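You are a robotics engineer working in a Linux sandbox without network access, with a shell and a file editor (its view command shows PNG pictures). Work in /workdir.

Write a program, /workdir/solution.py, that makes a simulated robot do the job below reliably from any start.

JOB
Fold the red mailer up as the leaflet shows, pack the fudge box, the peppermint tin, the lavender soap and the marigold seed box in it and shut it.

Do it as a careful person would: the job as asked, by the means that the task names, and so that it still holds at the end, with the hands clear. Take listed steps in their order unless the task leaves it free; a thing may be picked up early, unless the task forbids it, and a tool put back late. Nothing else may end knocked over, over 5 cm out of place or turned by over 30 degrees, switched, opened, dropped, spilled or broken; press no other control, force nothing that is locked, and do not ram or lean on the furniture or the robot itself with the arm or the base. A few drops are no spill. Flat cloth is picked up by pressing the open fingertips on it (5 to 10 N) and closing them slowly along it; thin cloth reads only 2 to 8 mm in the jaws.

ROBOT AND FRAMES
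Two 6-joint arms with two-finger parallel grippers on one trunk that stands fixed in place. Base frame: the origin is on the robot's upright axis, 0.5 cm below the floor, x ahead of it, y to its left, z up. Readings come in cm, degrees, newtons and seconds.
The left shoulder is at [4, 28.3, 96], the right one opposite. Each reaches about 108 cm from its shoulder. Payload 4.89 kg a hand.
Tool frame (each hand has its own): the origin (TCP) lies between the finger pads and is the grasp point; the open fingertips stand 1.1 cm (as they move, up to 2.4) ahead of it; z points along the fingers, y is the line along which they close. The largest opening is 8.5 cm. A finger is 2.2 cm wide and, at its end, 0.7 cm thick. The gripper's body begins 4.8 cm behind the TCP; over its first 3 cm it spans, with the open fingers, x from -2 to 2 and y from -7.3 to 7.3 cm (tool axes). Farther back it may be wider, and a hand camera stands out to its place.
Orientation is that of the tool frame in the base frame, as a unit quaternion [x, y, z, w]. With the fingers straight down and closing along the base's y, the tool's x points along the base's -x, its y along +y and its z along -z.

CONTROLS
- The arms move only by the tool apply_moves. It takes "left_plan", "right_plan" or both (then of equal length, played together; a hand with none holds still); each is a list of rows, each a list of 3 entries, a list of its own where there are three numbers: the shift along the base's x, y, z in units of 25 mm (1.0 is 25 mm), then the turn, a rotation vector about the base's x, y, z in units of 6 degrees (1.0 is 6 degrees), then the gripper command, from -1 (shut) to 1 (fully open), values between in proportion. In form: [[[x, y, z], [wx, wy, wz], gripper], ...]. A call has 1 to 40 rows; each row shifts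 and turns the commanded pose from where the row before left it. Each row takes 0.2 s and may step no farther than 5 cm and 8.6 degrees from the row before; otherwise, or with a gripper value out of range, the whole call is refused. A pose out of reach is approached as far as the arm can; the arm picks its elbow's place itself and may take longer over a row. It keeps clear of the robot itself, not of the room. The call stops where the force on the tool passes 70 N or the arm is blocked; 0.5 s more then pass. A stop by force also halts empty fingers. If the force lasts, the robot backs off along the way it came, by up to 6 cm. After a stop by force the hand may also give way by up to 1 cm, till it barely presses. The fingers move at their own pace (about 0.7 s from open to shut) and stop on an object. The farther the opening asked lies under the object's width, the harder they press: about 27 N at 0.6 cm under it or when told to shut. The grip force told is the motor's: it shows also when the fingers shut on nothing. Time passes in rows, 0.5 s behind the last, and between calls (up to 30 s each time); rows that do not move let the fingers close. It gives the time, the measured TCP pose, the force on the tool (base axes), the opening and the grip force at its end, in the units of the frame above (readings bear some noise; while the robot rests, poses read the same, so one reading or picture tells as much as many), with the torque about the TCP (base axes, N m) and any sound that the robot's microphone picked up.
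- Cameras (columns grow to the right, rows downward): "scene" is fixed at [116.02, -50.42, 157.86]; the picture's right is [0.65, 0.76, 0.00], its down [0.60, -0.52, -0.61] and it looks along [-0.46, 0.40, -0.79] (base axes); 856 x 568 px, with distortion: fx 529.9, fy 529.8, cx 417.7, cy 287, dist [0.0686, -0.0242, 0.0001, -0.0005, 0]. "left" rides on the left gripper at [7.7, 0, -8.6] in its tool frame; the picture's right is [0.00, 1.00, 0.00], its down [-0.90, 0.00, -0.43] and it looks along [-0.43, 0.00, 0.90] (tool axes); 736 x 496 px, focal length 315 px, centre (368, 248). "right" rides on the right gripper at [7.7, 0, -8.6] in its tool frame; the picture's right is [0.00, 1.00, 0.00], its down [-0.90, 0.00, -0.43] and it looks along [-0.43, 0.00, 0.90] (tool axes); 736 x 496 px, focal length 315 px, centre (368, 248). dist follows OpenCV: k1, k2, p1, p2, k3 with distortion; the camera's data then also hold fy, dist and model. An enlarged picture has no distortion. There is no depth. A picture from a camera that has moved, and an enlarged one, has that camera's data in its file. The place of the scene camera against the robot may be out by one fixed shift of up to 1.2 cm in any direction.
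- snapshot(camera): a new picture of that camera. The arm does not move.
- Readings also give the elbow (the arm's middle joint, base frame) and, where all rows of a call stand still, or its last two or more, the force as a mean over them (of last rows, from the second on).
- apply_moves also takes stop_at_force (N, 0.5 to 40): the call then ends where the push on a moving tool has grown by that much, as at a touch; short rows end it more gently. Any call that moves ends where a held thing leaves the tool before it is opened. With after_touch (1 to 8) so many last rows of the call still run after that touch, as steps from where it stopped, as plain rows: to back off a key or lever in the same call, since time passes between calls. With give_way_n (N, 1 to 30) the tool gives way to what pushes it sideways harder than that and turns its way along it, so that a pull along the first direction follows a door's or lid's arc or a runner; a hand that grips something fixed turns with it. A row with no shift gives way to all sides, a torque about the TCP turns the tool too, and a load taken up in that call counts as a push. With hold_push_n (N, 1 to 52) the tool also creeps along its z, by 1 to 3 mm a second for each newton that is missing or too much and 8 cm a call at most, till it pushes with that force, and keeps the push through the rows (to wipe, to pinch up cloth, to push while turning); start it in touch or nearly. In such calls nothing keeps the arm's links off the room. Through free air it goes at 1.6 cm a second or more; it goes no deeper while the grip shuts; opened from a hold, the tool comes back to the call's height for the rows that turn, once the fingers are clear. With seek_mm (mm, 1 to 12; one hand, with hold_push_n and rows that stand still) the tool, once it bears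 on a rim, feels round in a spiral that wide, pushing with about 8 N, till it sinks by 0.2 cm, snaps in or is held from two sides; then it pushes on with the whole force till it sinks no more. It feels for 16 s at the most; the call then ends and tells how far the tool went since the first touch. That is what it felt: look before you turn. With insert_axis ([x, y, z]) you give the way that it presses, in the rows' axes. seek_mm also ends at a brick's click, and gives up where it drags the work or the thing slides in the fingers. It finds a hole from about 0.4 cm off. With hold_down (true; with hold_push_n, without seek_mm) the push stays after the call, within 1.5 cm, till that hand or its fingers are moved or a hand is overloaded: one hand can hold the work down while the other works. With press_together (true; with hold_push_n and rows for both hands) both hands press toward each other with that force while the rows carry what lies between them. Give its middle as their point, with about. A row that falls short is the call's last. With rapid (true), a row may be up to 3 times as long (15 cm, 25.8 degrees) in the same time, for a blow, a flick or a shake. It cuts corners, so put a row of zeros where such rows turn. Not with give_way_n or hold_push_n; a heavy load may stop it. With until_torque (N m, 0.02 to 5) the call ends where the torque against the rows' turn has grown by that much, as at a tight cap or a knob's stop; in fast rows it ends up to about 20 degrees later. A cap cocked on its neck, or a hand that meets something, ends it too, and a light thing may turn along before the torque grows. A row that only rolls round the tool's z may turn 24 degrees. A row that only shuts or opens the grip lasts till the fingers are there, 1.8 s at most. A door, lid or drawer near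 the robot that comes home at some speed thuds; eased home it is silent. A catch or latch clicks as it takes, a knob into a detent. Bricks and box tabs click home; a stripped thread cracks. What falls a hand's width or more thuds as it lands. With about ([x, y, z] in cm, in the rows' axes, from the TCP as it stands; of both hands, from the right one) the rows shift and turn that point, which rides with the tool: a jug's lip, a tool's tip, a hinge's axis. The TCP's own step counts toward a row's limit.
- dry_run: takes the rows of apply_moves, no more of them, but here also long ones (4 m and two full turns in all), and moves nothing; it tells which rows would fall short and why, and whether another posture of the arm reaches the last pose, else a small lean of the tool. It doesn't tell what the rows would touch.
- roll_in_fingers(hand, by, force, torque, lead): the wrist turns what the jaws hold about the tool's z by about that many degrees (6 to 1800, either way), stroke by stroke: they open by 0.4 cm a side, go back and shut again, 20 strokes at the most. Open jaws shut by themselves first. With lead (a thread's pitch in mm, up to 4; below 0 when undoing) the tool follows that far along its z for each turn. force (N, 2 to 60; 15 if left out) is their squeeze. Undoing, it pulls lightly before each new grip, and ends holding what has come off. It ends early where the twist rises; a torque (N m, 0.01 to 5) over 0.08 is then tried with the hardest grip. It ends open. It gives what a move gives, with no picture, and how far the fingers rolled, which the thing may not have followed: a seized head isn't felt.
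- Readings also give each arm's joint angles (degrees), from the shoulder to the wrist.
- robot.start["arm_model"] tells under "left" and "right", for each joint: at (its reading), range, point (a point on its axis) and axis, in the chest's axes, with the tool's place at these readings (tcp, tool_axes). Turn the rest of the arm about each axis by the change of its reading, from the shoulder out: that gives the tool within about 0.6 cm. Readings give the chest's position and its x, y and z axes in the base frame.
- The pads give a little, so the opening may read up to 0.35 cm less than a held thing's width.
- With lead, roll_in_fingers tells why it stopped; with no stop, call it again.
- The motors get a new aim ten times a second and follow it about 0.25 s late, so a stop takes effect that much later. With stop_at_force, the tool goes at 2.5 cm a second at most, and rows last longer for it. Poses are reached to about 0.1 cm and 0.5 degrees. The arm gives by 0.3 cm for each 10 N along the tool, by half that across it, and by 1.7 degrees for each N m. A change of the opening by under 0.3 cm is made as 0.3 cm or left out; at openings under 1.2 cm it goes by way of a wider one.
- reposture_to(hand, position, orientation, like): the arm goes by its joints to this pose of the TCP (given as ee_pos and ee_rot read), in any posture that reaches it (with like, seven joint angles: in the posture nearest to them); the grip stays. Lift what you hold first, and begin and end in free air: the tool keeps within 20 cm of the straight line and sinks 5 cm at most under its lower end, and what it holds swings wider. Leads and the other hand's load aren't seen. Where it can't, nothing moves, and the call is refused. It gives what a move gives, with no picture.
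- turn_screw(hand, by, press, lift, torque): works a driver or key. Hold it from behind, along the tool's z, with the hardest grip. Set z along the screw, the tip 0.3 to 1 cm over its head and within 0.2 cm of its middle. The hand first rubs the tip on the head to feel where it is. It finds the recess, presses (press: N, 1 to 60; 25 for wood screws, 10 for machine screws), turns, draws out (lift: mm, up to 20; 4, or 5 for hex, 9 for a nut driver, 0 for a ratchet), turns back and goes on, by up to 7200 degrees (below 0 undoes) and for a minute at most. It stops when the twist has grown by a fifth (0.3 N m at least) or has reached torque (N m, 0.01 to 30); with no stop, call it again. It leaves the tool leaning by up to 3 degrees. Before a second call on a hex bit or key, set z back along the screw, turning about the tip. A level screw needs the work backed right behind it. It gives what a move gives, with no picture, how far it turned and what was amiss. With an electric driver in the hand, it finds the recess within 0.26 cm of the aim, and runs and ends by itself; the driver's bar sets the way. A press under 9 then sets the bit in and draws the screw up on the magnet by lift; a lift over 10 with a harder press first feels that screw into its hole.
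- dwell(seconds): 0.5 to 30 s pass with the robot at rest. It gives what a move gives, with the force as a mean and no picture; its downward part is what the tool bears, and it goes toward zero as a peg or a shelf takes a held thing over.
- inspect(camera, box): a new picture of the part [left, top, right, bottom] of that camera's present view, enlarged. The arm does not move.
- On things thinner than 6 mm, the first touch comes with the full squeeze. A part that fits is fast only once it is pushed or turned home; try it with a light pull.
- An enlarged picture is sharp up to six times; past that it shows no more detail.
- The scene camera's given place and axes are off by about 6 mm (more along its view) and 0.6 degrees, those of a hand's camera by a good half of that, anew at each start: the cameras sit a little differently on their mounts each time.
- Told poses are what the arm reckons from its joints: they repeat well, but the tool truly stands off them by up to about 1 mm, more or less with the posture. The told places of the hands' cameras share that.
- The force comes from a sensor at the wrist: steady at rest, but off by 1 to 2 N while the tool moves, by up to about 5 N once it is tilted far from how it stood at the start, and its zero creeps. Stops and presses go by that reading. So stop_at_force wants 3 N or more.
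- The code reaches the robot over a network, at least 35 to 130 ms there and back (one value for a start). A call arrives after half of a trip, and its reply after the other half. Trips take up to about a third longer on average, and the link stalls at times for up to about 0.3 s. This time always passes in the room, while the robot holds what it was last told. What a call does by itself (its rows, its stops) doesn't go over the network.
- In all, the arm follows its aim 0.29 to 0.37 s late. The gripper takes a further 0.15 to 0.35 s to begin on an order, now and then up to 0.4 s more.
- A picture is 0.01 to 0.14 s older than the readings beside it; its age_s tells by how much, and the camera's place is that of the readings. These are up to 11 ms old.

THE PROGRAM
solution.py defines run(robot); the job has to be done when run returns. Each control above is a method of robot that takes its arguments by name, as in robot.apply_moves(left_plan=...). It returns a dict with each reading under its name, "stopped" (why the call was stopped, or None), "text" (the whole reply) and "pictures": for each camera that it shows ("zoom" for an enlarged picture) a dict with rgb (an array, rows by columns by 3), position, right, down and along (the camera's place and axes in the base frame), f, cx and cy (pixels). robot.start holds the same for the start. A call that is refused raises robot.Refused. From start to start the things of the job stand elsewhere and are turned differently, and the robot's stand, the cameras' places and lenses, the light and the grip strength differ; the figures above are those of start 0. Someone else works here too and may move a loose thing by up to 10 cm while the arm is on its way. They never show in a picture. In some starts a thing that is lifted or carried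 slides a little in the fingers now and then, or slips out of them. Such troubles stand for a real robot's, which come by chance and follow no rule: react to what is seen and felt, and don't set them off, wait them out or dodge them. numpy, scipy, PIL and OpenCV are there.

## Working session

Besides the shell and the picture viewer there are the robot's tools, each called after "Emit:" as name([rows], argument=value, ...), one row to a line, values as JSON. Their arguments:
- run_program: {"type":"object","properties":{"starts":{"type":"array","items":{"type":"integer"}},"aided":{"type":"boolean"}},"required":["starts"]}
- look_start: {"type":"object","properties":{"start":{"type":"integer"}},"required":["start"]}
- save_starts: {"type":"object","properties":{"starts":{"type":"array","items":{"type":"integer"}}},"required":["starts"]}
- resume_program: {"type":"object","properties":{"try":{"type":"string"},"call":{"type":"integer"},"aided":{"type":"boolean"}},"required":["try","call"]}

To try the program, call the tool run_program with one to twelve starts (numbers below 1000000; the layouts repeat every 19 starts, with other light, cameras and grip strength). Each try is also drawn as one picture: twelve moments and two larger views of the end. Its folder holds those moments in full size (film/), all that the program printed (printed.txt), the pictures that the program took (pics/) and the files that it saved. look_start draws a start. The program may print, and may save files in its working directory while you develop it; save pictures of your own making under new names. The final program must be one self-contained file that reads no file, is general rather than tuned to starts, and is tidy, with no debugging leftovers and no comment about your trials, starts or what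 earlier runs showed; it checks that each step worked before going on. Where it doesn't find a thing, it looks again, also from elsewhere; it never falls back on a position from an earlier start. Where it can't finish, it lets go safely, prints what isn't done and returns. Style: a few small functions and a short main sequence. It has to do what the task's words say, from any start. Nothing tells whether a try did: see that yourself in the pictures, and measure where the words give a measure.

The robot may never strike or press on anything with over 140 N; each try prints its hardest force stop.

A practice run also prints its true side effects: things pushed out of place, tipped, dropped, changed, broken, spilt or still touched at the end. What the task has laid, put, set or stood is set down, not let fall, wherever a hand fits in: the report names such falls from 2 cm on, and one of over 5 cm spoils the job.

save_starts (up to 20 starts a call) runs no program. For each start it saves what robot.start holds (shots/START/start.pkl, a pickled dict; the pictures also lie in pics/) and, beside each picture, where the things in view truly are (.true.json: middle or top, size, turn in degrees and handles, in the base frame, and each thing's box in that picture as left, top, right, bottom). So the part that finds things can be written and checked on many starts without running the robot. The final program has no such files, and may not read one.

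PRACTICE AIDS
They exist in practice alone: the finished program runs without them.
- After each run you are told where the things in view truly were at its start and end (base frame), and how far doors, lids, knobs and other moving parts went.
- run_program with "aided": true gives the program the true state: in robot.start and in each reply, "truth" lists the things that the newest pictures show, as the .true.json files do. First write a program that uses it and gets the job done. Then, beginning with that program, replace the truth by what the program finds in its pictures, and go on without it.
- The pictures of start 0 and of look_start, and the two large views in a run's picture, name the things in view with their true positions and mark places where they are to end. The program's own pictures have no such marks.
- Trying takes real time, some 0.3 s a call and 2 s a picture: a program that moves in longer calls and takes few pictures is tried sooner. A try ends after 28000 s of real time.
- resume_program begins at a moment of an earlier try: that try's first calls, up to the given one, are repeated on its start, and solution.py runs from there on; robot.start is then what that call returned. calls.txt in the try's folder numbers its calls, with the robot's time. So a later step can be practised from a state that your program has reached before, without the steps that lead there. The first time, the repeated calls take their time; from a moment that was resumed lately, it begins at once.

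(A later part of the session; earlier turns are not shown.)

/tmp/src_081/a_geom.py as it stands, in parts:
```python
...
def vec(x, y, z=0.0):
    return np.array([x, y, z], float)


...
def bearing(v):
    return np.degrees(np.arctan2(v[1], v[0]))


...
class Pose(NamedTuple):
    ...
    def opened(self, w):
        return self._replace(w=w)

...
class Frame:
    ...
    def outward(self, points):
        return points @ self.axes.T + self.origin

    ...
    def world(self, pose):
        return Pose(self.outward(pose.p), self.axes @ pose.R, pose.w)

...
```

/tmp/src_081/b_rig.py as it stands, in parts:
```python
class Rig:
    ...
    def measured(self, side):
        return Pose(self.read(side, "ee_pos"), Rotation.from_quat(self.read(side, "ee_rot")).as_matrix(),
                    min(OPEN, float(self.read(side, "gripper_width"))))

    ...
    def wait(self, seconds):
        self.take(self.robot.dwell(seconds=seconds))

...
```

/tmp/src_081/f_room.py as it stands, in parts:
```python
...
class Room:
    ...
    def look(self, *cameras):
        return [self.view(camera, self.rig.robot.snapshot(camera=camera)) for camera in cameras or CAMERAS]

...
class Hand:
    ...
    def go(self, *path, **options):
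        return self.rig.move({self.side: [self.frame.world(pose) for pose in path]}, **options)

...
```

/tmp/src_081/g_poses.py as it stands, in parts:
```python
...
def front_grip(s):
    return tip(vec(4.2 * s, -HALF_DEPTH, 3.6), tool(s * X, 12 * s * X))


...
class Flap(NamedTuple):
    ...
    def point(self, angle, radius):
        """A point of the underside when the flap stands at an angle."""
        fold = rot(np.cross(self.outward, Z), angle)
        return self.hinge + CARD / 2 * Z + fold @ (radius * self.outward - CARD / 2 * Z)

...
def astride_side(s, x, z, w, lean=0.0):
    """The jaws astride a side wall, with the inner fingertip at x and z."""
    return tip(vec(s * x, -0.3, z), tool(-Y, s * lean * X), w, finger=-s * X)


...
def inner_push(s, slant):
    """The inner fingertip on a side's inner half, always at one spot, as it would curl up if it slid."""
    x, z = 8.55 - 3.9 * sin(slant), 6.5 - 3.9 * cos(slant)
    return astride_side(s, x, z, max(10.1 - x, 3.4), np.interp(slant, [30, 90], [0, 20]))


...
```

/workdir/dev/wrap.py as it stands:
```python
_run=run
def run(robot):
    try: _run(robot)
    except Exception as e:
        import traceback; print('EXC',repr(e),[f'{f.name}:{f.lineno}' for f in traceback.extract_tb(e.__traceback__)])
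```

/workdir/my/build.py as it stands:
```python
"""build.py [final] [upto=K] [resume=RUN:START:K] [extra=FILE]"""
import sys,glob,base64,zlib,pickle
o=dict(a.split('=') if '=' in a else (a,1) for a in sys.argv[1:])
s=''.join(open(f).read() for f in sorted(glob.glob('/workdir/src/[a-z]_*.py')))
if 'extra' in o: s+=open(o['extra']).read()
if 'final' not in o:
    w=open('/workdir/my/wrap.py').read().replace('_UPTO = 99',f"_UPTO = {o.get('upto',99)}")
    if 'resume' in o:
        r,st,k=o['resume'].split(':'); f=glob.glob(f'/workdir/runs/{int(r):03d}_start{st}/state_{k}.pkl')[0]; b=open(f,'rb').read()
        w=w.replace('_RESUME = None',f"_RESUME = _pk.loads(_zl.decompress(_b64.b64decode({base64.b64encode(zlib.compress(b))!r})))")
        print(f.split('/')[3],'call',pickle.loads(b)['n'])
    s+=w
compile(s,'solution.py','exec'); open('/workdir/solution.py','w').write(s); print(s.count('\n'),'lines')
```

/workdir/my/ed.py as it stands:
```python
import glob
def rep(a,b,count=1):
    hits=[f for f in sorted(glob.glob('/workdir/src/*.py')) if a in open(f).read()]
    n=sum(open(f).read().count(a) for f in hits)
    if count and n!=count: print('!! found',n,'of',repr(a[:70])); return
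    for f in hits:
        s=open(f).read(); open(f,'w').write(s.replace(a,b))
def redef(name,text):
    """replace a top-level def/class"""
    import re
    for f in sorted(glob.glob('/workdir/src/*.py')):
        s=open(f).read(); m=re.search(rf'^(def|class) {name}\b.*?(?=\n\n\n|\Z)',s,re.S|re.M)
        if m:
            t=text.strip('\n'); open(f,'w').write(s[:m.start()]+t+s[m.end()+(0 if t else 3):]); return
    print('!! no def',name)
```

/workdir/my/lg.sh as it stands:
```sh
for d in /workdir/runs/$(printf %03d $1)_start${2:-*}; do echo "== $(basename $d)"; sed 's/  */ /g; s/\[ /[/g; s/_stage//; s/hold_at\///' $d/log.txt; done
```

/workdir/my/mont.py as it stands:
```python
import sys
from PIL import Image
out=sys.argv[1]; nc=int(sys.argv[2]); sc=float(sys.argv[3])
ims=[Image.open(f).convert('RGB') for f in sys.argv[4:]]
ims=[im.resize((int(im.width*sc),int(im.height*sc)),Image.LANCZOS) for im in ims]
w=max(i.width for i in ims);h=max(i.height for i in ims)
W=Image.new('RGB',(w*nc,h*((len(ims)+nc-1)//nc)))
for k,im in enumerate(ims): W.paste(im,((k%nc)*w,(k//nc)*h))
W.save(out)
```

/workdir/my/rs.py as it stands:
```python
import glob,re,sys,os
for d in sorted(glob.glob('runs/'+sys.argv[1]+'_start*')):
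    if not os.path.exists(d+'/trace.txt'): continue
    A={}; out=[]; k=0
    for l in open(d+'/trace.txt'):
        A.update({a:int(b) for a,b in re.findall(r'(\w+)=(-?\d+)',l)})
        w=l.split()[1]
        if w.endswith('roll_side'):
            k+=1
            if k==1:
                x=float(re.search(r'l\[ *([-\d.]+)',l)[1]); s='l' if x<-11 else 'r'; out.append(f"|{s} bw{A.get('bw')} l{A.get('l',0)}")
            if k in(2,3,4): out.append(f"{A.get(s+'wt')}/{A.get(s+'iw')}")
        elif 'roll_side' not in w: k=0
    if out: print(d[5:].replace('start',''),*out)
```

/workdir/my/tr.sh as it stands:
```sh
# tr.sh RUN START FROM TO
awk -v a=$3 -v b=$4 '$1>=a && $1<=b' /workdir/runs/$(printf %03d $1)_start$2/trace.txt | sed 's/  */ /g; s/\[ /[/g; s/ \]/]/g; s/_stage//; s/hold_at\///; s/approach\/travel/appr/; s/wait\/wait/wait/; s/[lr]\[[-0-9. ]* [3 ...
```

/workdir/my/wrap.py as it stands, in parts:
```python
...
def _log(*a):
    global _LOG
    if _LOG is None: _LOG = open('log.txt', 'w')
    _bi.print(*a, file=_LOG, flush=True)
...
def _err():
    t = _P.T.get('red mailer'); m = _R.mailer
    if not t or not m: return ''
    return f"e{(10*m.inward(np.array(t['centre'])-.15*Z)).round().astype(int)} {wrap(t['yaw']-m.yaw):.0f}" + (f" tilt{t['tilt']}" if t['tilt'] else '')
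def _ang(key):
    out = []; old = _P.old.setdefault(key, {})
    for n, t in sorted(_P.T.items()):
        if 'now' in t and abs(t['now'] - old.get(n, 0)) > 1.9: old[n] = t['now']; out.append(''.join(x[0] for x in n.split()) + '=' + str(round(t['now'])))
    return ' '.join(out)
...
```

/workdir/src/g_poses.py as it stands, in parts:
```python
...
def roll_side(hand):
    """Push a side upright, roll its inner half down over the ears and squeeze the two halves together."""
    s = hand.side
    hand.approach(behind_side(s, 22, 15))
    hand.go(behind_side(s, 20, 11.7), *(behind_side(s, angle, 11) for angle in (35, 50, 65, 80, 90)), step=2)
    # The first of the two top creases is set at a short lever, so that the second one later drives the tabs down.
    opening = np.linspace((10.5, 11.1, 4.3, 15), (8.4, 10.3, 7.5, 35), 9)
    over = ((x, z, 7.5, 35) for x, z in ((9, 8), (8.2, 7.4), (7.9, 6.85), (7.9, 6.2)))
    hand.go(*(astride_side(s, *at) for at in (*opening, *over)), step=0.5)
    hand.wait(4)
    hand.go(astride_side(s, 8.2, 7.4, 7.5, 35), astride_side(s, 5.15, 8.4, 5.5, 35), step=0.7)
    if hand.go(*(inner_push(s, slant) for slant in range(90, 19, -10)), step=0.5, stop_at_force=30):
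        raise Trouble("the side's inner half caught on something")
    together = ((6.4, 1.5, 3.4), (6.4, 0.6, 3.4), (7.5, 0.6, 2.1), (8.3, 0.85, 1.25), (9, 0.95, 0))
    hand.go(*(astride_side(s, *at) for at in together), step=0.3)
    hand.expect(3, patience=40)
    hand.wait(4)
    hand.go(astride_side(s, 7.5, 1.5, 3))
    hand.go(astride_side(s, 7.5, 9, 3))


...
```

```bash
cd /workdir; python3 my/mont.py /tmp/m.png 2 1 runs/087_start206/pics/328_right.png runs/087_start206/pics/347_right.png; python3 my/rs.py '08[13]'; grep -h "roll_side" runs/08[13]_start*/trace.txt runs/078_start*/trace.txt | grep -v -e wait -e approach | awk 'NR%7==4' | sed 's/  */ /g; s/\[ /[/g' | cut -d' ' -f3- | cut -c1-140 | head -60
```

```text
081_135 |r bw85 l2 88/8 64/3 98/58 |l bw87 l2 90/8 66/3 98/57
081_136 |r bw86 l1 91/8 66/3 98/62 |l bw88 l1 87/8 66/3 98/57
081_137 |r bw86 l1 90/8 66/3 98/60 |l bw88 l1 86/8 64/3 98/57
081_138 |r bw85 l1 91/8 66/3 98/58 |l bw88 l1 87/8 65/3 98/58
081_139 |r bw85 l1 91/7 65/3 96/65 |l bw87 l1 90/8 66/3 98/56
081_140 |r bw85 l1 88/8 64/3 92/65 |l bw88 l1 87/8 64/3 98/56
081_141 |r bw85 l1 93/7 65/3 97/63 |l bw88 l1 91/8 67/3 99/56
081_142 |r bw86 l1 86/8 63/3 92/68 |l bw88 l1 84/9 64/3 98/57
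081_143 |r bw85 l1 88/8 65/3 98/58 |l bw88 l1 88/8 64/3 98/57
081_144 |r bw84 l1 90/8 65/3 98/60 |l bw88 l1 94/7 69/3 98/59
081_145 |r bw85 l2 89/8 65/3 96/61 |l bw88 l2 86/8 64/3 98/57
081_150 |r bw86 l1 92/7 68/3 98/60 |l bw88 l1 91/8 68/3 98/57
083_203 |r bw85 l2 92/7 65/3 95/65 |l bw88 l2 88/8 66/3 98/57
083_206 |r bw85 l1 87/7 63/3 92/70 |l bw88 l1 92/8 68/3 98/57
083_210 |r bw84 l3 90/9 65/3 95/62 |l bw88 l3 86/8 63/3 98/58
l[-4.7 -5.6 5.9] F[1 0 0] w0.28 g66 r[8.9 -0.3 5.3] F[-3 -1 2] w3.53 g1 e[1 0 0] 0 riw=58 rwt=98
l[-8.9 -0.3 5.1] F[2 0 -1] w3.53 g1 r[8.9 -3.6 5.8] F[-4 -1 -1] w0.94 g72 e[-2 -1 1] 0 lfe=89 liw=57 lwt=98
l[-4.7 -5.6 6. ] F[2 0 0] w0.29 g76 r[8.9 -0.3 5.2] F[-2 0 1] w3.25 g1 e[0 0 0] -0 rfe=89 riw=62 rwt=98
l[-8.8 -0.2 5.1] F[3 -1 1] w3.56 g2 r[8.9 -3.7 5.9] F[-1 -1 0] w0.96 g80 e[-1 -2 0] -0 liw=57 lwt=98
l[-4.7 -5.7 5.9] F[1 1 3] w0.32 g32 r[9. -0.3 5.1] F[-3 0 2] w3.52 g1 e[0 0 0] -1 rfe=89 riw=60 rwt=98
l[-8.6 -0.3 8.5] F[-1 2 2] w5.47 r[9. -3.6 5.8] F[0 -2 13] w0.96 g37 e[0 -1 0] -1 liw=3 lwt=64
l[-4.7 -5.6 5.8] F[0 -2 0] w0.28 g24 r[8.6 -0.2 8.4] F[1 -1 -2] w5.52 e[0 0 1] 0 riw=3 rwt=66
l[-8.6 -0.4 8.5] F[0 -1 -2] w5.48 r[9.1 -3.6 5.7] F[1 1 4] w0.96 g29 e[1 -1 1] 0 liw=3 lwt=65
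l[-4.7 -5.6 5.8] F[-2 0 7] w0.27 g33 r[8.5 -0.3 8.4] F[1 1 1] w5.55 e[-4 1 1] -0 riw=3 rwt=65
l[-8.6 -0.3 8.5] F[-3 3 -1] w5.55 r[9. -3.6 5.8] F[0 0 4] w0.96 g37 e[-1 1 1] -0 liw=3 lwt=66
l[-4.7 -5.7 5.9] F[-1 0 0] w0.29 g73 r[8.5 -0.3 8.5] F[0 1 0] w5.49 e[0 1 1] 1 riw=3 rwt=64
l[-8.5 -0.2 8.5] F[-1 0 0] w5.49 r[9. -3.6 5.8] F[0 0 0] w0.96 g78 e[0 0 1] -0 liw=3 low=89 lwt=64
l[-4.7 -5.7 6. ] F[0 0 0] w0.27 g87 r[8.7 -0.3 8.5] F[0 -2 1] w5.51 e[-2 0 1] 0 riw=3 rwt=65
l[-8.5 -0.3 8.5] F[-1 -1 2] w5.51 r[9. -3.7 5.9] F[1 -1 1] w0.95 g92 e[0 0 1] 0 liw=3 lwt=67
l[-4.7 -5.6 5.9] F[0 2 5] w0.29 g22 r[8.6 -0.3 8.5] F[-2 1 2] w5.51 e[-2 1 1] -0 riw=3 row=90 rwt=63
l[-8.6 -0.3 8.5] F[-2 2 2] w5.47 r[8.9 -3.6 5.8] F[-1 1 6] w0.97 g27 e[0 0 1] -0 liw=3 low=90 lwt=64
l[-4.7 -5.6 5.8] F[-1 1 3] w0.28 g35 r[8.6 -0.3 8.4] F[0 -1 -1] w5.52 e[-1 1 1] 0 riw=3 rwt=65
l[-8.6 -0.2 8.5] F[1 1 -1] w5.52 r[9. -3.6 5.8] F[0 0 8] w0.96 g40 e[0 -2 1] 0 liw=3 lwt=64
l[-4.7 -5.6 6. ] F[0 0 0] w0.29 g74 r[8.7 -0.4 8.5] F[1 -2 1] w5.49 e[-1 1 1] 0 riw=3 rwt=65
l[-8.6 -0.2 8.4] F[0 1 0] w5.51 r[9. -3.7 5.8] F[1 0 0] w0.96 g80 e[0 -2 1] 0 liw=3 low=88 lwt=69
l[-4.7 -5.7 5.9] F[-3 0 4] w0.26 g36 r[8.6 -0.2 8.4] F[2 0 0] w5.48 e[-1 0 0] 0 riw=3 rwt=65
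l[-8.6 -0.3 8.5] F[-1 0 -1] w5.54 r[9.1 -3.6 5.8] F[1 2 5] w0.96 g41 e[0 0 0] 0 liw=3 lwt=64
l[-4.7 -5.7 5.8] F[-1 0 2] w0.29 g36 r[8.6 -0.3 8.5] F[2 2 1] w5.47 e[-1 1 1] -0 riw=3 row=88 rwt=68
l[-8.6 -0.3 8.4] F[0 -1 -1] w5.51 g1 r[9.1 -3.6 5.8] F[1 -1 10] w0.97 g41 e[1 -1 1] -0 liw=3 lwt=68
l[-4.7 -5.6 6. ] F[0 0 1] w0.29 g69 r[8.5 -0.3 8.4] F[2 -1 -2] w5.56 e[-3 1 0] -0 riw=3 rwt=65
l[-8.6 -0.3 8.4] F[-1 -1 2] w5.49 r[9. -3.6 5.8] F[2 0 0] w0.96 g73 e[0 -2 0] -0 liw=3 low=89 lwt=66
l[-4.7 -5.6 5.9] F[1 1 0] w0.29 g79 r[8.6 -0.3 8.5] F[2 -2 2] w5.47 e[-3 0 1] -0 riw=3 rwt=63
l[-8.5 -0.3 8.4] F[2 1 0] w5.47 r[9. -3.7 5.8] F[2 0 0] w0.96 g83 e[0 0 1] -0 liw=3 lwt=68
l[-4.7 -5.7 5.9] F[0 0 -1] w0.29 g54 r[8.5 -0.4 8.4] F[3 1 0] w5.53 e[0 1 0] -0 riw=3 rwt=65
l[-8.6 -0.3 8.4] F[-1 1 -1] w5.56 r[9.1 -3.6 5.8] F[1 0 0] w0.95 g58 e[0 -2 0] -0 liw=3 lwt=63
l[-4.8 -5.6 5.9] F[-3 -1 12] w0.29 g33 r[8.6 -0.3 8.5] F[2 0 0] w5.54 e[1 0 0] 0 riw=3 rwt=65
l[-8.6 -0.3 8.4] F[-1 1 -1] w5.54 r[9. -3.5 5.8] F[2 -3 10] w0.97 g37 e[0 0 0] 0 liw=3 lwt=65
l[-4.6 -5.7 5.9] F[-3 -1 9] w0.28 g21 r[8.6 -0.3 8.4] F[1 -1 2] w5.52 e[0 0 0] -0 riw=3 row=89 rwt=65
l[-8.6 -0.3 8.5] F[-1 0 0] w5.48 r[9. -3.6 5.8] F[1 1 6] w0.96 g24 e[0 -2 0] -0 liw=3 lwt=66
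l[-4.7 -5.6 5.9] F[-1 0 0] w0.28 g83 r[8.6 -0.3 8.4] F[1 1 0] w5.57 e[0 0 0] -0 riw=3 rwt=67
l[-8.6 -0.3 8.5] F[-2 1 -1] w5.52 r[9.1 -3.7 5.8] F[-1 0 0] w0.95 g87 e[1 -2 0] -0 liw=3 low=87 lwt=68
l[-4.7 -5.6 6. ] F[0 -1 0] w0.29 g63 r[8.6 -0.4 8.5] F[3 -1 2] w5.48 e[-2 1 0] 0 riw=3 rwt=64
l[-8.6 -0.2 8.4] F[-1 -2 -1] w5.52 r[9. -3.6 5.9] F[2 0 0] w0.97 g69 e[-1 0 0] 0 liw=3 lwt=63
l[-4.7 -5.6 5.9] F[0 1 -1] w0.27 g48 r[8.6 -0.4 8.4] F[2 0 -1] w5.53 e[1 0 1] -0 riw=3 rwt=66
l[-8.6 -0.3 8.5] F[-1 2 0] w5.53 r[9. -3.6 5.9] F[1 0 0] w0.95 g52 e[1 0 1] -0 liw=3 low=86 lwt=69
l[-4.7 -5.7 5.9] F[-7 -2 14] w0.28 g40 r[8.6 -0.3 8.4] F[0 0 0] w5.56 e[-2 0 0] -0 riw=3 rwt=65
l[-8.6 -0.3 8.4] F[0 0 2] w5.56 r[8.9 -3.6 5.8] F[0 -1 0] w0.96 g45 e[0 -1 0] -0 liw=3 lwt=69
l[-4.7 -5.6 6. ] F[-1 0 0] w0.27 g62 r[8.6 -0.4 8.5] F[1 1 1] w5.5 e[0 0 1] -0 riw=3 rwt=66
l[-8.6 -0.3 8.5] F[-2 1 1] w5.5 r[9.1 -3.6 5.8] F[1 -1 0] w0.97 g68 e[1 -2 1] -0 liw=3 low=86 lwt=70
l[-4.7 -5.7 6. ] F[0 0 0] w0.3 g89 r[8.5 -0.3 8.5] F[0 -2 0] w5.48 e[0 1 1] 0 riw=4 rwt=66
l[-8.6 -0.3 8.4] F[1 1 2] w5.51 r[9. -3.6 5.8] F[2 -1 1] w0.96 g94 e[0 -1 1] 0 liw=3 low=86 lwt=68
l[-4.8 -5.7 5.9] F[0 -1 0] w0.28 g68 r[8.6 -0.3 8.4] F[0 1 2] w5.57 e[-2 0 1] 0 riw=3 rwt=66
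l[-8.5 -0.3 8.5] F[-1 -1 0] w5.49 r[9.1 -3.6 5.9] F[0 0 0] w0.95 g72 e[0 -1 1] -1 liw=3 lwt=67
l[-4.7 -5.6 6. ] F[0 0 0] w0.29 g51 r[8.6 -0.4 8.4] F[0 0 -1] w5.53 e[-2 1 0] -0 riw=3 rwt=66
l[-8.5 -0.3 8.4] F[0 0 2] w5.53 r[9.1 -3.6 5.8] F[0 -1 -1] w0.97 g57 e[0 -1 0] 1 liw=3 lwt=66
l[-4.8 -5.6 5.8] F[-2 -1 6] w0.3 g37 r[8.6 -0.2 8.5] F[2 0 -1] w5.51 e[-2 1 1] 0 riw=3 rwt=65
l[-8.6 -0.3 8.4] F[-1 2 0] w5.48 r[8.9 -3.5 5.8] F[0 2 7] w0.96 g42 e[0 2 1] -1 liw=3 lwt=66
l[-4.8 -5.7 5.9] F[0 -1 0] w0.27 g90 r[8.6 -0.3 8.5] F[-1 3 1] w5.48 e[-3 1 0] -0 riw=3 rwt=64
l[-11.8 -0.2 5.4] F[1 -1 4] w7.52 g2 r[9. -3.6 5.9] F[0 2 3] w0.97 g95 e[-1 -2 0] -0 liw=7 low=90 lwt=93
```

View /tmp/m.png

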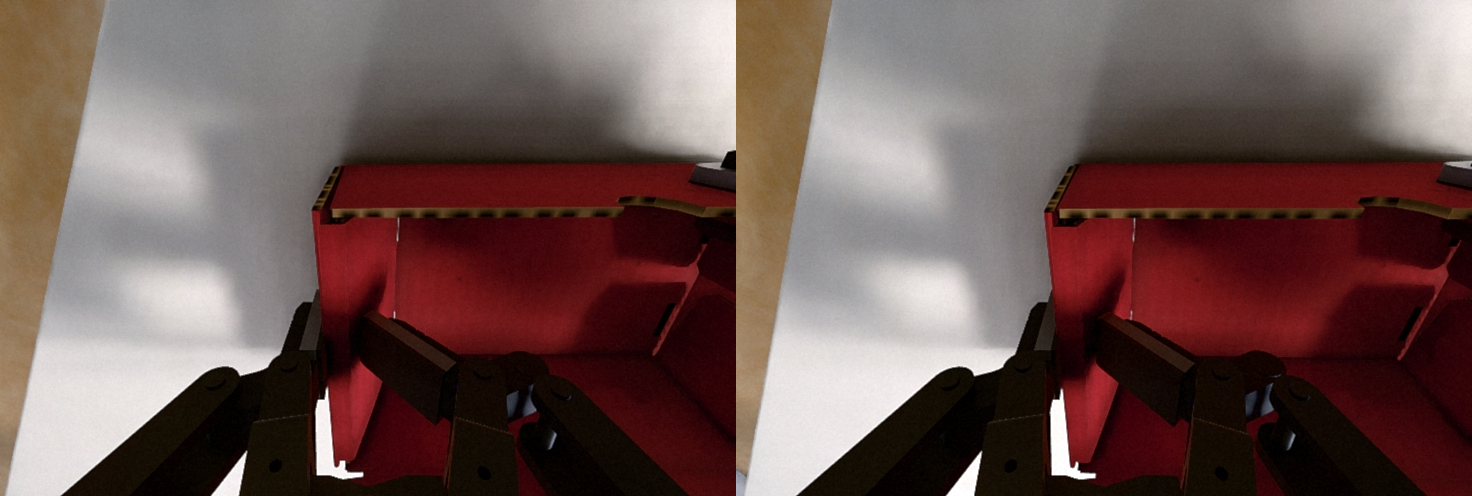

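```bash
cd /workdir; cat > /tmp/x_probe4.py <<'EOF'

def probe(room):
    m = room.mailer; now = room.rig.measured(1); want = astride_side(1, 5.15, 8.4, 5.5, 35)
    R = now.R @ want.R.T; m.yaw = bearing(R[:, 0]); m.origin = now.p - m.axes @ want.p
    room.rig.aim = {1: now.opened(5.5), -1: m.world(front_grip(-1))}
    room.look('right'); _log(_err(), _ang('p'))
    hand = room.hand(1)
    for slant in range(90, 19, -10):
        hand.go(inner_push(1, slant), step=0.5, stop_at_force=30); room.look('right'); _log(_P.n, slant, _err(), _ang('p'))
    raise SystemError
def stages():
    yield "probe", probe, {}
EOF
python3 my/build.py resume=83:206:7b extra=/tmp/x_probe4.py
```

```text
083_start206 call 274
1986 lines
```

Emit:
resume_program(try="082_start206", call=278, aided=true)

```text
start 206: the program ran to its end; ended at 566 s after 19 calls; force stops 0; side effects: gift box front is still touched; gift box right side is still touched; gift box right inner is still touched; picture: runs/088_start206/film.png
truly, at the start (base frame, cm): red mailer middle [65.3, -7.8, 74.0], turned 2.0 degrees; fudge box middle [36.1, -20.1, 74.8], turned -16.0 degrees; red mailer inside top [65.3, -7.4, 74.1], turned 2.0 degrees; peppermint tin middle [43.9, 4.2, 74.7], turned 127.0 degrees; lavender soap middle [105.0, -12.7, 74.8], turned -98.0 degrees; marigold seed box middle [93.5, -3.8, 74.8], turned -144.0 degrees; mailer leaflet middle [69.7, 32.5, 87.1], turned -2.0 degrees; red mailer front wall middle [65.7, -16.6, 74.0], turned to 0.0 degrees (shut 90.0, open 0.0); red mailer left front ear middle [54.2, -17.0, 74.0], turned to -0.0 degrees (shut 90.0, open 0.0); red mailer left lid wing middle [54.0, 9.2, 74.0], turned to 0.0 degrees (shut 90.0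, open 0.0); red mailer tuck flap middle [64.2, 17.9, 74.0], turned to -0.0 degrees (shut 90.0, open 0.0); red mailer lid middle [64.6, 9.6, 74.0], turned to -0.0 degrees (shut 90.0, open 0.0); red mailer right front ear middle [77.1, -16.0, 74.0], turned to -0.0 degrees (shut 90.0, open 0.0); red mailer left back ear middle [53.4, 0.3, 74.0], turned to 0.0 degrees (shut 90.0, open 0.0); red mailer back wall middle [64.9, 1.0, 74.0], turned to -0.0 degrees (shut 90.0, open 0.0); red mailer right lid wing middle [75.1, 10.1, 74.0], turned to 0.0 degrees (shut 90.0, open 0.0)
truly, at the end (base frame, cm): red mailer middle [55.4, -2.5, 74.0], turned -58.0 degrees; fudge box middle [36.1, -20.1, 74.8], turned -16.0 degrees; red mailer inside top [55.8, -2.3, 74.1], turned -58.0 degrees; lavender soap middle [105.0, -12.7, 74.8], turned -98.0 degrees; marigold seed box middle [93.5, -3.8, 74.8], turned -144.0 degrees; red mailer right wall top middle [60.2, -10.2, 80.2], turned to 98.6 degrees (shut 90.0, open 0.0); red mailer right inner wall middle [59.5, -9.0, 77.3], turned to 62.3 degrees (shut 90.0, open 0.0); red mailer right outer wall middle [60.3, -10.5, 77.1], turned to 89.0 degrees (shut 90.0, open 0.0); red mailer right front ear middle [57.5, -11.8, 77.0], turned to 89.4 degrees (shut 90.0, open 0.0); red mailer right back ear middle [63.0, -8.4, 77.2], turned to 89.4 degrees (shut 90.0, open 0.0); red mailer front wall middle [50.6, -5.5, 77.1], turned to 89.6 degrees (shut 90.0, open 0.0); red mailer left front ear middle [48.1, 3.4, 77.0], turned to 93.0 degrees (shut 90.0, open 0.0); red mailer right lid wing middle [66.3, -8.1, 85.8], turned to 0.9 degrees (shut 90.0, open 0.0); red mailer left outer wall middle [49.3, 7.4, 76.2], turned to 42.9 degrees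 (shut 90.0, open 0.0); red mailer back wall middle [60.4, 0.6, 77.2], turned to 86.1 degrees (shut 90.0, open 0.0); red mailer left back ear middle [53.4, 7.1, 77.2], turned to 84.4 degrees (shut 90.0, open 0.0)
truly, parts that move: red mailer front wall turns from 90 (shut) to 0 (open) degrees: 0 at the start, 0 to 89.9 on the way, 89.6 at the end; red mailer left front ear turns from 90 (shut) to 0 (open) degrees: -0 at the start, -0 to 93 on the way, 93 at the end; red mailer left lid wing turns from 90 (shut) to 0 (open) degrees: 0 at the start, 0 to 0 on the way, 0 at the end; red mailer tuck flap turns from 90 (shut) to 0 (open) degrees: -0 at the start, -0 to -0 on the way, -0 at the end; red mailer lid turns from 90 (shut) to 0 (open) degrees: -0 at the start, -0 to -0 on the way, -0 at the end; red mailer right front ear turns from 90 (shut) to 0 (open) degrees: -0 at the start, -0 to 94.1 on the way, 89.4 at the end; red mailer left back ear turns from 90 (shut) to 0 (open) degrees: 0 at the start, 0 to 84.5 on the way, 84.4 at the end; red mailer back wall turns from 90 (shut) to 0 (open) degrees: -0 at the start, -0 to 86.1 on the way, 86.1 at the end
```

```bash
cd /workdir; sh my/tr.sh 88 206 274 320 | cut -c1-200; cat > my/crop.py <<'EOF'
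import sys,glob
from PIL import Image
fs=sorted(glob.glob(f'/workdir/runs/{sys.argv[1]}/pics/*{sys.argv[2]}.png'))[-int(sys.argv[3]):]
W,H=300,220; n=5
im=Image.new('RGB',(W*n,H*((len(fs)+n-1)//n)))
for i,f in enumerate(fs): im.paste(Image.open(f).crop((220,260,520,480)).point(lambda v:min(255,int(255*(v/255)**.6))),(W*(i%n),H*(i//n)))
im.save('/tmp/m.png')
EOF
python3 my/crop.py 088_start206 right 9
```

```text
278 probe l[-4.9 -5.7 6.] F[0 0 0] w0.29 g78 r[7.8 -0.3 7.6] F[1 -1 4] w5.6 g2 e[-6 1 1] 1 fw=90 lbe=84 lfe=93 low=43 rbe=91 rfe=93 riw=11 row=90 rwt=60
280 probe l[-4.9 -5.7 6.] F[-4 -1 4] w0.29 g78 r[7.7 -0.3 7.2] F[1 -1 4] w5.6 g1 e[-6 1 1] 0 rwt=79
282 probe l[-4.9 -5.7 6.] F[-1 0 2] w0.29 g79 r[7.7 -0.3 6.7] F[0 -1 5] w5.31 g2 e[-6 1 1] 0 rwt=94
284 probe l[-4.9 -5.7 6.] F[1 1 0] w0.29 g78 r[7.7 -0.3 6.5] F[-3 -1 7] w5.09 g4 e[-5 0 1] 0 riw=22 rwt=98
286 probe l[-4.8 -5.7 6.] F[3 2 0] w0.29 g79 r[7.8 -0.3 6.2] F[-4 0 7] w4.77 g4 e[-5 0 1] 0 rfe=90 riw=42
288 probe l[-4.8 -5.7 6.] F[4 2 0] w0.29 g79 r[7.8 -0.3 6.] F[-6 -1 8] w4.22 g5 e[-5 0 1] 0 riw=62
290 probe l[-4.6 -5.7 6.] F[8 3 0] w0.29 g79 r[7.8 -0.4 5.9] F[-12 -2 10] w4.03 g41 e[-3 0 1] 0 bw=86
292 probe l[-4.5 -5.7 6.] F[18 5 0] w0.29 g78 r[7.9 -0.3 5.9] F[-24 -7 19] w4.0 g40 e[-1 0 1] 0 
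```

View /tmp/m.png

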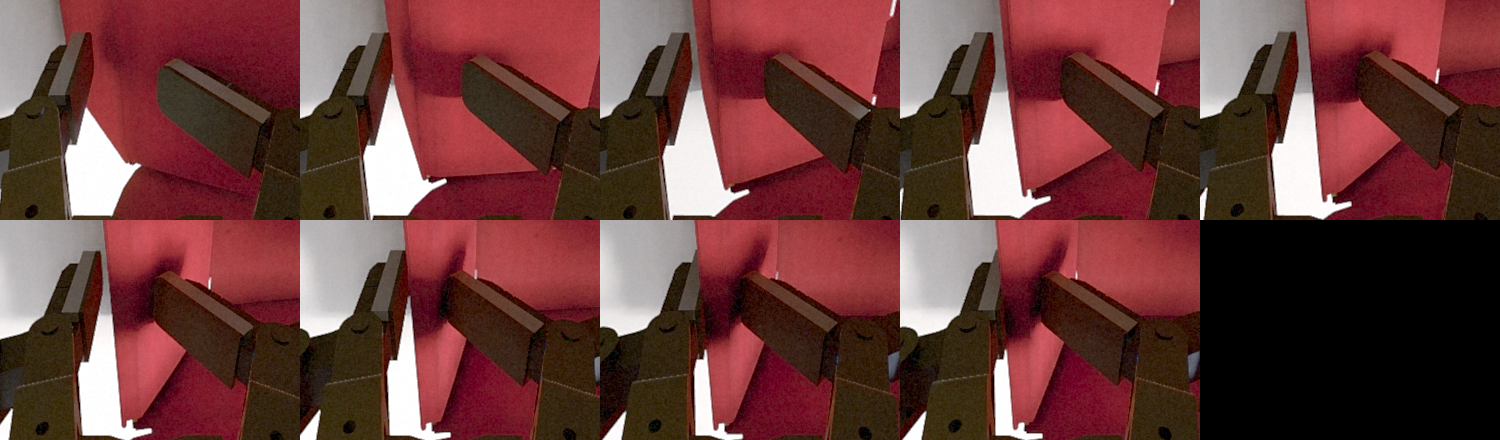

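```bash
cd /workdir; cat > /tmp/e2.py <<'EOF'
import sys; sys.path.insert(0,'/workdir/my')
from ed import *
rep('''    hand.go(astride_side(s, 8.2, 7.4, 7.5, 35), astride_side(s, 5.15, 8.4, 5.5, 35), step=0.7)
''','''    # While the outer finger props the wall, the inner one comes clear of the card, so that its tip straightens.
    anew = np.linspace((5.65, 10.2, 6.6, 52), (5.15, 8.4, 5.5, 35), 4)
    hand.go(astride_side(s, 8.2, 7.4, 7.5, 35), astride_side(s, *anew[0]), step=0.7)
    hand.go(*(astride_side(s, *at) for at in anew[1:]), step=0.5, turn=3)
''')
EOF
python3 /tmp/e2.py; cat > /tmp/x_probe4.py <<'EOF'

def probe(room):
    m = room.mailer; now = room.rig.measured(1); want = astride_side(1, 5.15, 8.4, 5.5, 35)
    R = now.R @ want.R.T; m.yaw = bearing(R[:, 0]); m.origin = now.p - m.axes @ want.p
    m.origin = m.outward(vec(-0.2, 0))
    room.rig.aim = {1: m.world(want), -1: m.world(front_grip(-1))}
    room.look('right'); _log(_err(), _ang('p'))
    hand = room.hand(1); s = 1
    anew = np.linspace((5.65, 10.2, 6.6, 52), (5.15, 8.4, 5.5, 35), 4)
    hand.go(astride_side(s, *anew[0]), step=0.7); room.look('right'); _log(_err(), _ang('p'))
    hand.go(*(astride_side(s, *at) for at in anew[1:]), step=0.5, turn=3); room.look('right'); _log(_err(), _ang('p'))
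    for slants in ((90, 80, 70, 60), (50, 40, 30, 20)):
        hand.go(*(inner_push(1, slant) for slant in slants), step=0.5, stop_at_force=30); room.look('right'); _log(_P.n, _err(), _ang('p'))
    raise SystemError
def stages():
    yield "probe", probe, {}
EOF
python3 my/build.py resume=83:206:7b extra=/tmp/x_probe4.py
```

```text
083_start206 call 274
1993 lines
```

Emit:
resume_program(try="082_start206", call=278, aided=true)

```text
start 206: the program ran to its end; ended at 561 s after 11 calls; force stops 0; side effects: gift box front is still touched; gift box right inner is still touched; picture: runs/089_start206/film.png
truly, at the start (base frame, cm): red mailer middle [65.3, -7.8, 74.0], turned 2.0 degrees; fudge box middle [36.1, -20.1, 74.8], turned -16.0 degrees; red mailer inside top [65.3, -7.4, 74.1], turned 2.0 degrees; peppermint tin middle [43.9, 4.2, 74.7], turned 127.0 degrees; lavender soap middle [105.0, -12.7, 74.8], turned -98.0 degrees; marigold seed box middle [93.5, -3.8, 74.8], turned -144.0 degrees; mailer leaflet middle [69.7, 32.5, 87.1], turned -2.0 degrees; red mailer front wall middle [65.7, -16.6, 74.0], turned to 0.0 degrees (shut 90.0, open 0.0); red mailer left front ear middle [54.2, -17.0, 74.0], turned to -0.0 degrees (shut 90.0, open 0.0); red mailer left lid wing middle [54.0, 9.2, 74.0], turned to 0.0 degrees (shut 90.0, open 0.0); red mailer tuck flap middle [64.2, 17.9, 74.0], turned to -0.0 degrees (shut 90.0, open 0.0); red mailer lid middle [64.6, 9.6, 74.0], turned to -0.0 degrees (shut 90.0, open 0.0); red mailer right front ear middle [77.1, -16.0, 74.0], turned to -0.0 degrees (shut 90.0, open 0.0); red mailer left back ear middle [53.4, 0.3, 74.0], turned to 0.0 degrees (shut 90.0, open 0.0);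 red mailer back wall middle [64.9, 1.0, 74.0], turned to -0.0 degrees (shut 90.0, open 0.0); red mailer right lid wing middle [75.1, 10.1, 74.0], turned to 0.0 degrees (shut 90.0, open 0.0)
truly, at the end (base frame, cm): red mailer middle [55.2, -2.3, 74.0], turned -58.0 degrees; fudge box middle [36.1, -20.1, 74.8], turned -16.0 degrees; red mailer inside top [55.5, -2.1, 74.1], turned -58.0 degrees; lavender soap middle [105.0, -12.7, 74.8], turned -98.0 degrees; marigold seed box middle [93.5, -3.8, 74.8], turned -144.0 degrees; red mailer right wall top middle [59.9, -9.9, 80.2], turned to 97.3 degrees (shut 90.0, open 0.0); red mailer right outer wall middle [60.1, -10.2, 77.2], turned to 89.9 degrees (shut 90.0, open 0.0); red mailer right inner wall middle [59.2, -8.8, 77.3], turned to 62.9 degrees (shut 90.0, open 0.0); red mailer right front ear middle [57.2, -11.5, 77.0], turned to 91.8 degrees (shut 90.0, open 0.0); red mailer right back ear middle [62.8, -8.2, 77.2], turned to 89.5 degrees (shut 90.0, open 0.0); red mailer front wall middle [50.4, -5.3, 77.1], turned to 89.8 degrees (shut 90.0, open 0.0); red mailer left front ear middle [47.8, 3.6, 77.0], turned to 93.0 degrees (shut 90.0, open 0.0); red mailer right lid wing middle [66.2, -7.8, 85.8], turned to 0.9 degrees (shut 90.0, open 0.0); red mailer left outer wall middle [49.0, 7.6, 76.2], turned to 42.9 degrees (shut 90.0, open 0.0); red mailer left back ear middle [53.2, 7.4, 77.2], turned to 84.4 degrees (shut 90.0, open 0.0); red mailer back wall middle [60.2, 0.8, 77.1], turned to 85.6 degrees (shut 90.0, open 0.0)
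truly, parts that move: red mailer front wall turns from 90 (shut) to 0 (open) degrees: 0 at the start, 0 to 89.9 on the way, 89.8 at the end; red mailer left front ear turns from 90 (shut) to 0 (open) degrees: -0 at the start, -0 to 93 on the way, 93 at the end; red mailer left lid wing turns from 90 (shut) to 0 (open) degrees: 0 at the start, 0 to 0 on the way, 0 at the end; red mailer tuck flap turns from 90 (shut) to 0 (open) degrees: -0 at the start, -0 to -0 on the way, -0 at the end; red mailer lid turns from 90 (shut) to 0 (open) degrees: -0 at the start, -0 to -0 on the way, -0 at the end; red mailer right front ear turns from 90 (shut) to 0 (open) degrees: -0 at the start, -0 to 94.1 on the way, 91.8 at the end; red mailer left back ear turns from 90 (shut) to 0 (open) degrees: 0 at the start, 0 to 84.5 on the way, 84.4 at the end; red mailer back wall turns from 90 (shut) to 0 (open) degrees: -0 at the start, -0 to 85.7 on the way, 85.6 at the end
```

```bash
cd /workdir; sh my/lg.sh 89 | cut -c1-150; sh my/tr.sh 89 206 274 320 | cut -c1-200; python3 my/crop.py 089_start206 right 5
```

```text
== 089_start206
#0 probe call 276 t=552
e[-4 1 1] 1 fw=90 lbe=84 lfe=93 low=43 rbe=92 rfe=94 riw=11 row=90 rwt=25
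e[-3 0 1] 0 riw=9 rwt=22
e[-3 -1 1] 0 riw=13 rwt=47
283 e[-3 -1 1] 0 rfe=92 riw=30 rwt=95
285 e[-2 0 1] 0 rbe=90 riw=63 rwt=97
EXC SystemError() ['run:1991', 'run:1874', 'carry_out:1860', 'g:1966', 'probe:1892']
END 285 t=561 fw=90 lbe=84 lfe=93 low=43 rbe=90 rfe=92 riw=63 row=90 rwt=97
278 probe l[-4.7 -5.7 6.] F[-2 0 0] w0.29 g78 r[9.2 -0.3 8.8] F[3 -2 2] w6.69 e[-3 0 1] 0 fw=90 lbe=84 lfe=93 low=43 rbe=91 rfe=94 riw=9 row=90 rwt=22
280 probe l[-4.7 -5.7 6.] F[-1 0 0] w0.29 g78 r[8.7 -0.3 8.6] F[4 -1 3] w5.57 e[-4 0 1] 0 riw=13 rwt=47
282 probe l[-4.7 -5.7 6.] F[-3 -1 3] w0.29 g79 r[8.1 -0.3 6.4] F[1 0 4] w4.96 g1 e[-3 -1 1] 0 rfe=92 riw=30 rwt=95
284 probe l[-4.6 -5.7 6.] F[4 0 0] w0.29 g79 r[8.9 -0.3 5.3] F[-2 0 4] w3.52 g2 e[-2 0 1] 0 rbe=90 riw=63 rwt=97
```

View /tmp/m.png

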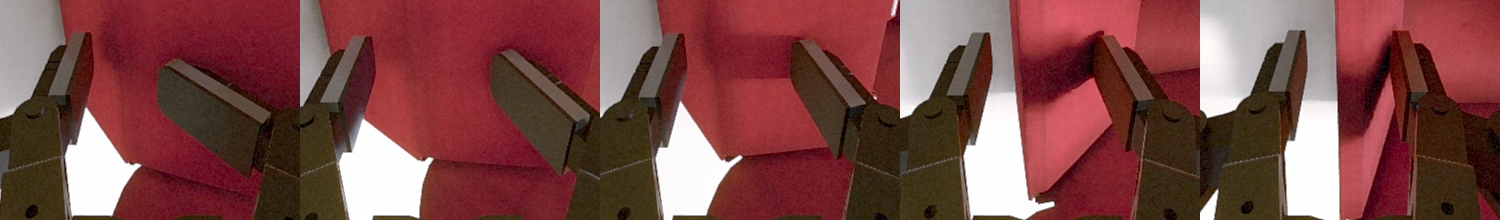

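```bash
cd /workdir; cat > /tmp/x_probe4.py <<'EOF'

def probe(room):
    room.look('right'); t = _P.T['red mailer']; m = room.mailer; m.origin[:2] = t['centre'][:2]; m.yaw = t['yaw']
    _log(_err(), _ang('p')); room.rig.wait(0.5)
    raise SystemError
def stages():
    yield "probe", probe, {}
EOF
python3 my/build.py resume=83:206:7b extra=/tmp/x_probe4.py
```

```text
083_start206 call 274
1984 lines
```

Emit:
resume_program(try="082_start206", call=276, aided=true)

```text
start 206: the program ran to its end; ended at 547 s after 4 calls; force stops 0; side effects: gift box front is still touched; gift box right roll is still touched; gift box right inner is still touched; picture: runs/090_start206/film.png
truly, at the start (base frame, cm): red mailer middle [65.3, -7.8, 74.0], turned 2.0 degrees; fudge box middle [36.1, -20.1, 74.8], turned -16.0 degrees; red mailer inside top [65.3, -7.4, 74.1], turned 2.0 degrees; peppermint tin middle [43.9, 4.2, 74.7], turned 127.0 degrees; lavender soap middle [105.0, -12.7, 74.8], turned -98.0 degrees; marigold seed box middle [93.5, -3.8, 74.8], turned -144.0 degrees; mailer leaflet middle [69.7, 32.5, 87.1], turned -2.0 degrees; red mailer front wall middle [65.7, -16.6, 74.0], turned to 0.0 degrees (shut 90.0, open 0.0); red mailer left front ear middle [54.2, -17.0, 74.0], turned to -0.0 degrees (shut 90.0, open 0.0); red mailer left lid wing middle [54.0, 9.2, 74.0], turned to 0.0 degrees (shut 90.0, open 0.0); red mailer tuck flap middle [64.2, 17.9, 74.0], turned to -0.0 degrees (shut 90.0, open 0.0); red mailer lid middle [64.6, 9.6, 74.0], turned to -0.0 degrees (shut 90.0, open 0.0); red mailer right front ear middle [77.1, -16.0, 74.0], turned to -0.0 degrees (shut 90.0, open 0.0); red mailer left back ear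 middle [53.4, 0.3, 74.0], turned to 0.0 degrees (shut 90.0, open 0.0); red mailer back wall middle [64.9, 1.0, 74.0], turned to -0.0 degrees (shut 90.0, open 0.0); red mailer right lid wing middle [75.1, 10.1, 74.0], turned to 0.0 degrees (shut 90.0, open 0.0)
truly, at the end (base frame, cm): red mailer middle [55.1, -2.1, 74.0], turned -58.0 degrees; fudge box middle [36.1, -20.1, 74.8], turned -16.0 degrees; red mailer inside top [55.4, -1.9, 74.1], turned -58.0 degrees; peppermint tin middle [28.0, 7.1, 74.7], turned 122.0 degrees; lavender soap middle [105.0, -12.7, 74.8], turned -98.0 degrees; marigold seed box middle [93.5, -3.8, 74.8], turned -144.0 degrees; red mailer right wall top middle [60.0, -9.9, 80.6], turned to 9.8 degrees (shut 90.0, open 0.0); red mailer right outer wall middle [60.1, -10.0, 77.2], turned to 90.5 degrees (shut 90.0, open 0.0); red mailer right front ear middle [57.2, -11.3, 77.0], turned to 92.3 degrees (shut 90.0, open 0.0); red mailer front wall middle [50.3, -5.1, 77.1], turned to 89.9 degrees (shut 90.0, open 0.0); red mailer right back ear middle [62.8, -7.9, 77.2], turned to 91.2 degrees (shut 90.0, open 0.0); red mailer left front ear middle [47.7, 3.7, 77.0], turned to 93.0 degrees (shut 90.0, open 0.0); red mailer right inner wall middle [59.5, -9.2, 83.9], turned to 5.4 degrees (shut 90.0, open 0.0); red mailer right lid wing middle [66.3, -7.5, 85.8], turned to 0.9 degrees (shut 90.0, open 0.0); red mailer left outer wall middle [48.9, 7.7, 76.1], turned to 42.9 degrees (shut 90.0, open 0.0); red mailer left back ear middle [53.1, 7.5, 77.2], turned to 84.4 degrees (shut 90.0, open 0.0)
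truly, parts that move: red mailer front wall turns from 90 (shut) to 0 (open) degrees: 0 at the start, 0 to 89.9 on the way, 89.9 at the end; red mailer left front ear turns from 90 (shut) to 0 (open) degrees: -0 at the start, -0 to 93 on the way, 93 at the end; red mailer left lid wing turns from 90 (shut) to 0 (open) degrees: 0 at the start, 0 to 0 on the way, 0 at the end; red mailer tuck flap turns from 90 (shut) to 0 (open) degrees: -0 at the start, -0 to -0 on the way, -0 at the end; red mailer lid turns from 90 (shut) to 0 (open) degrees: -0 at the start, -0 to -0 on the way, -0 at the end; red mailer right front ear turns from 90 (shut) to 0 (open) degrees: -0 at the start, -0 to 92.3 on the way, 92.3 at the end; red mailer left back ear turns from 90 (shut) to 0 (open) degrees: 0 at the start, 0 to 84.5 on the way, 84.4 at the end; red mailer back wall turns from 90 (shut) to 0 (open) degrees: -0 at the start, -0 to 85.7 on the way, 85.7 at the end
```

```bash
cd /workdir; sh my/lg.sh 90 | cut -c1-150; sh my/tr.sh 90 206 274 320 | cut -c1-200; python3 my/mont.py /tmp/m.png 1 1 $(ls runs/090_start206/pics/*right.png | tail -1)
```

```text
== 090_start206
#0 probe call 276 t=545
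e[0 0 1] 0 fw=90 lbe=84 lfe=93 low=43 rbe=91 rfe=92 riw=5 row=90 rwt=10
EXC SystemError() ['run:1982', 'run:1874', 'carry_out:1860', 'g:1957', 'probe:1883']
END 278 t=547 fw=90 lbe=84 lfe=93 low=43 rbe=91 rfe=92 riw=5 row=90 rwt=10
278 probe/wait l[-4.3 -5.7 5.9] F[-3 0 -1] w0.29 g78 r[12.4 -0.4 5.5] F[5 -3 8] w7.65 g3 e[0 0 1] 0 fw=90 lbe=84 lfe=93 low=43 rbe=91 rfe=92 riw=5 row=90 rwt=10
```

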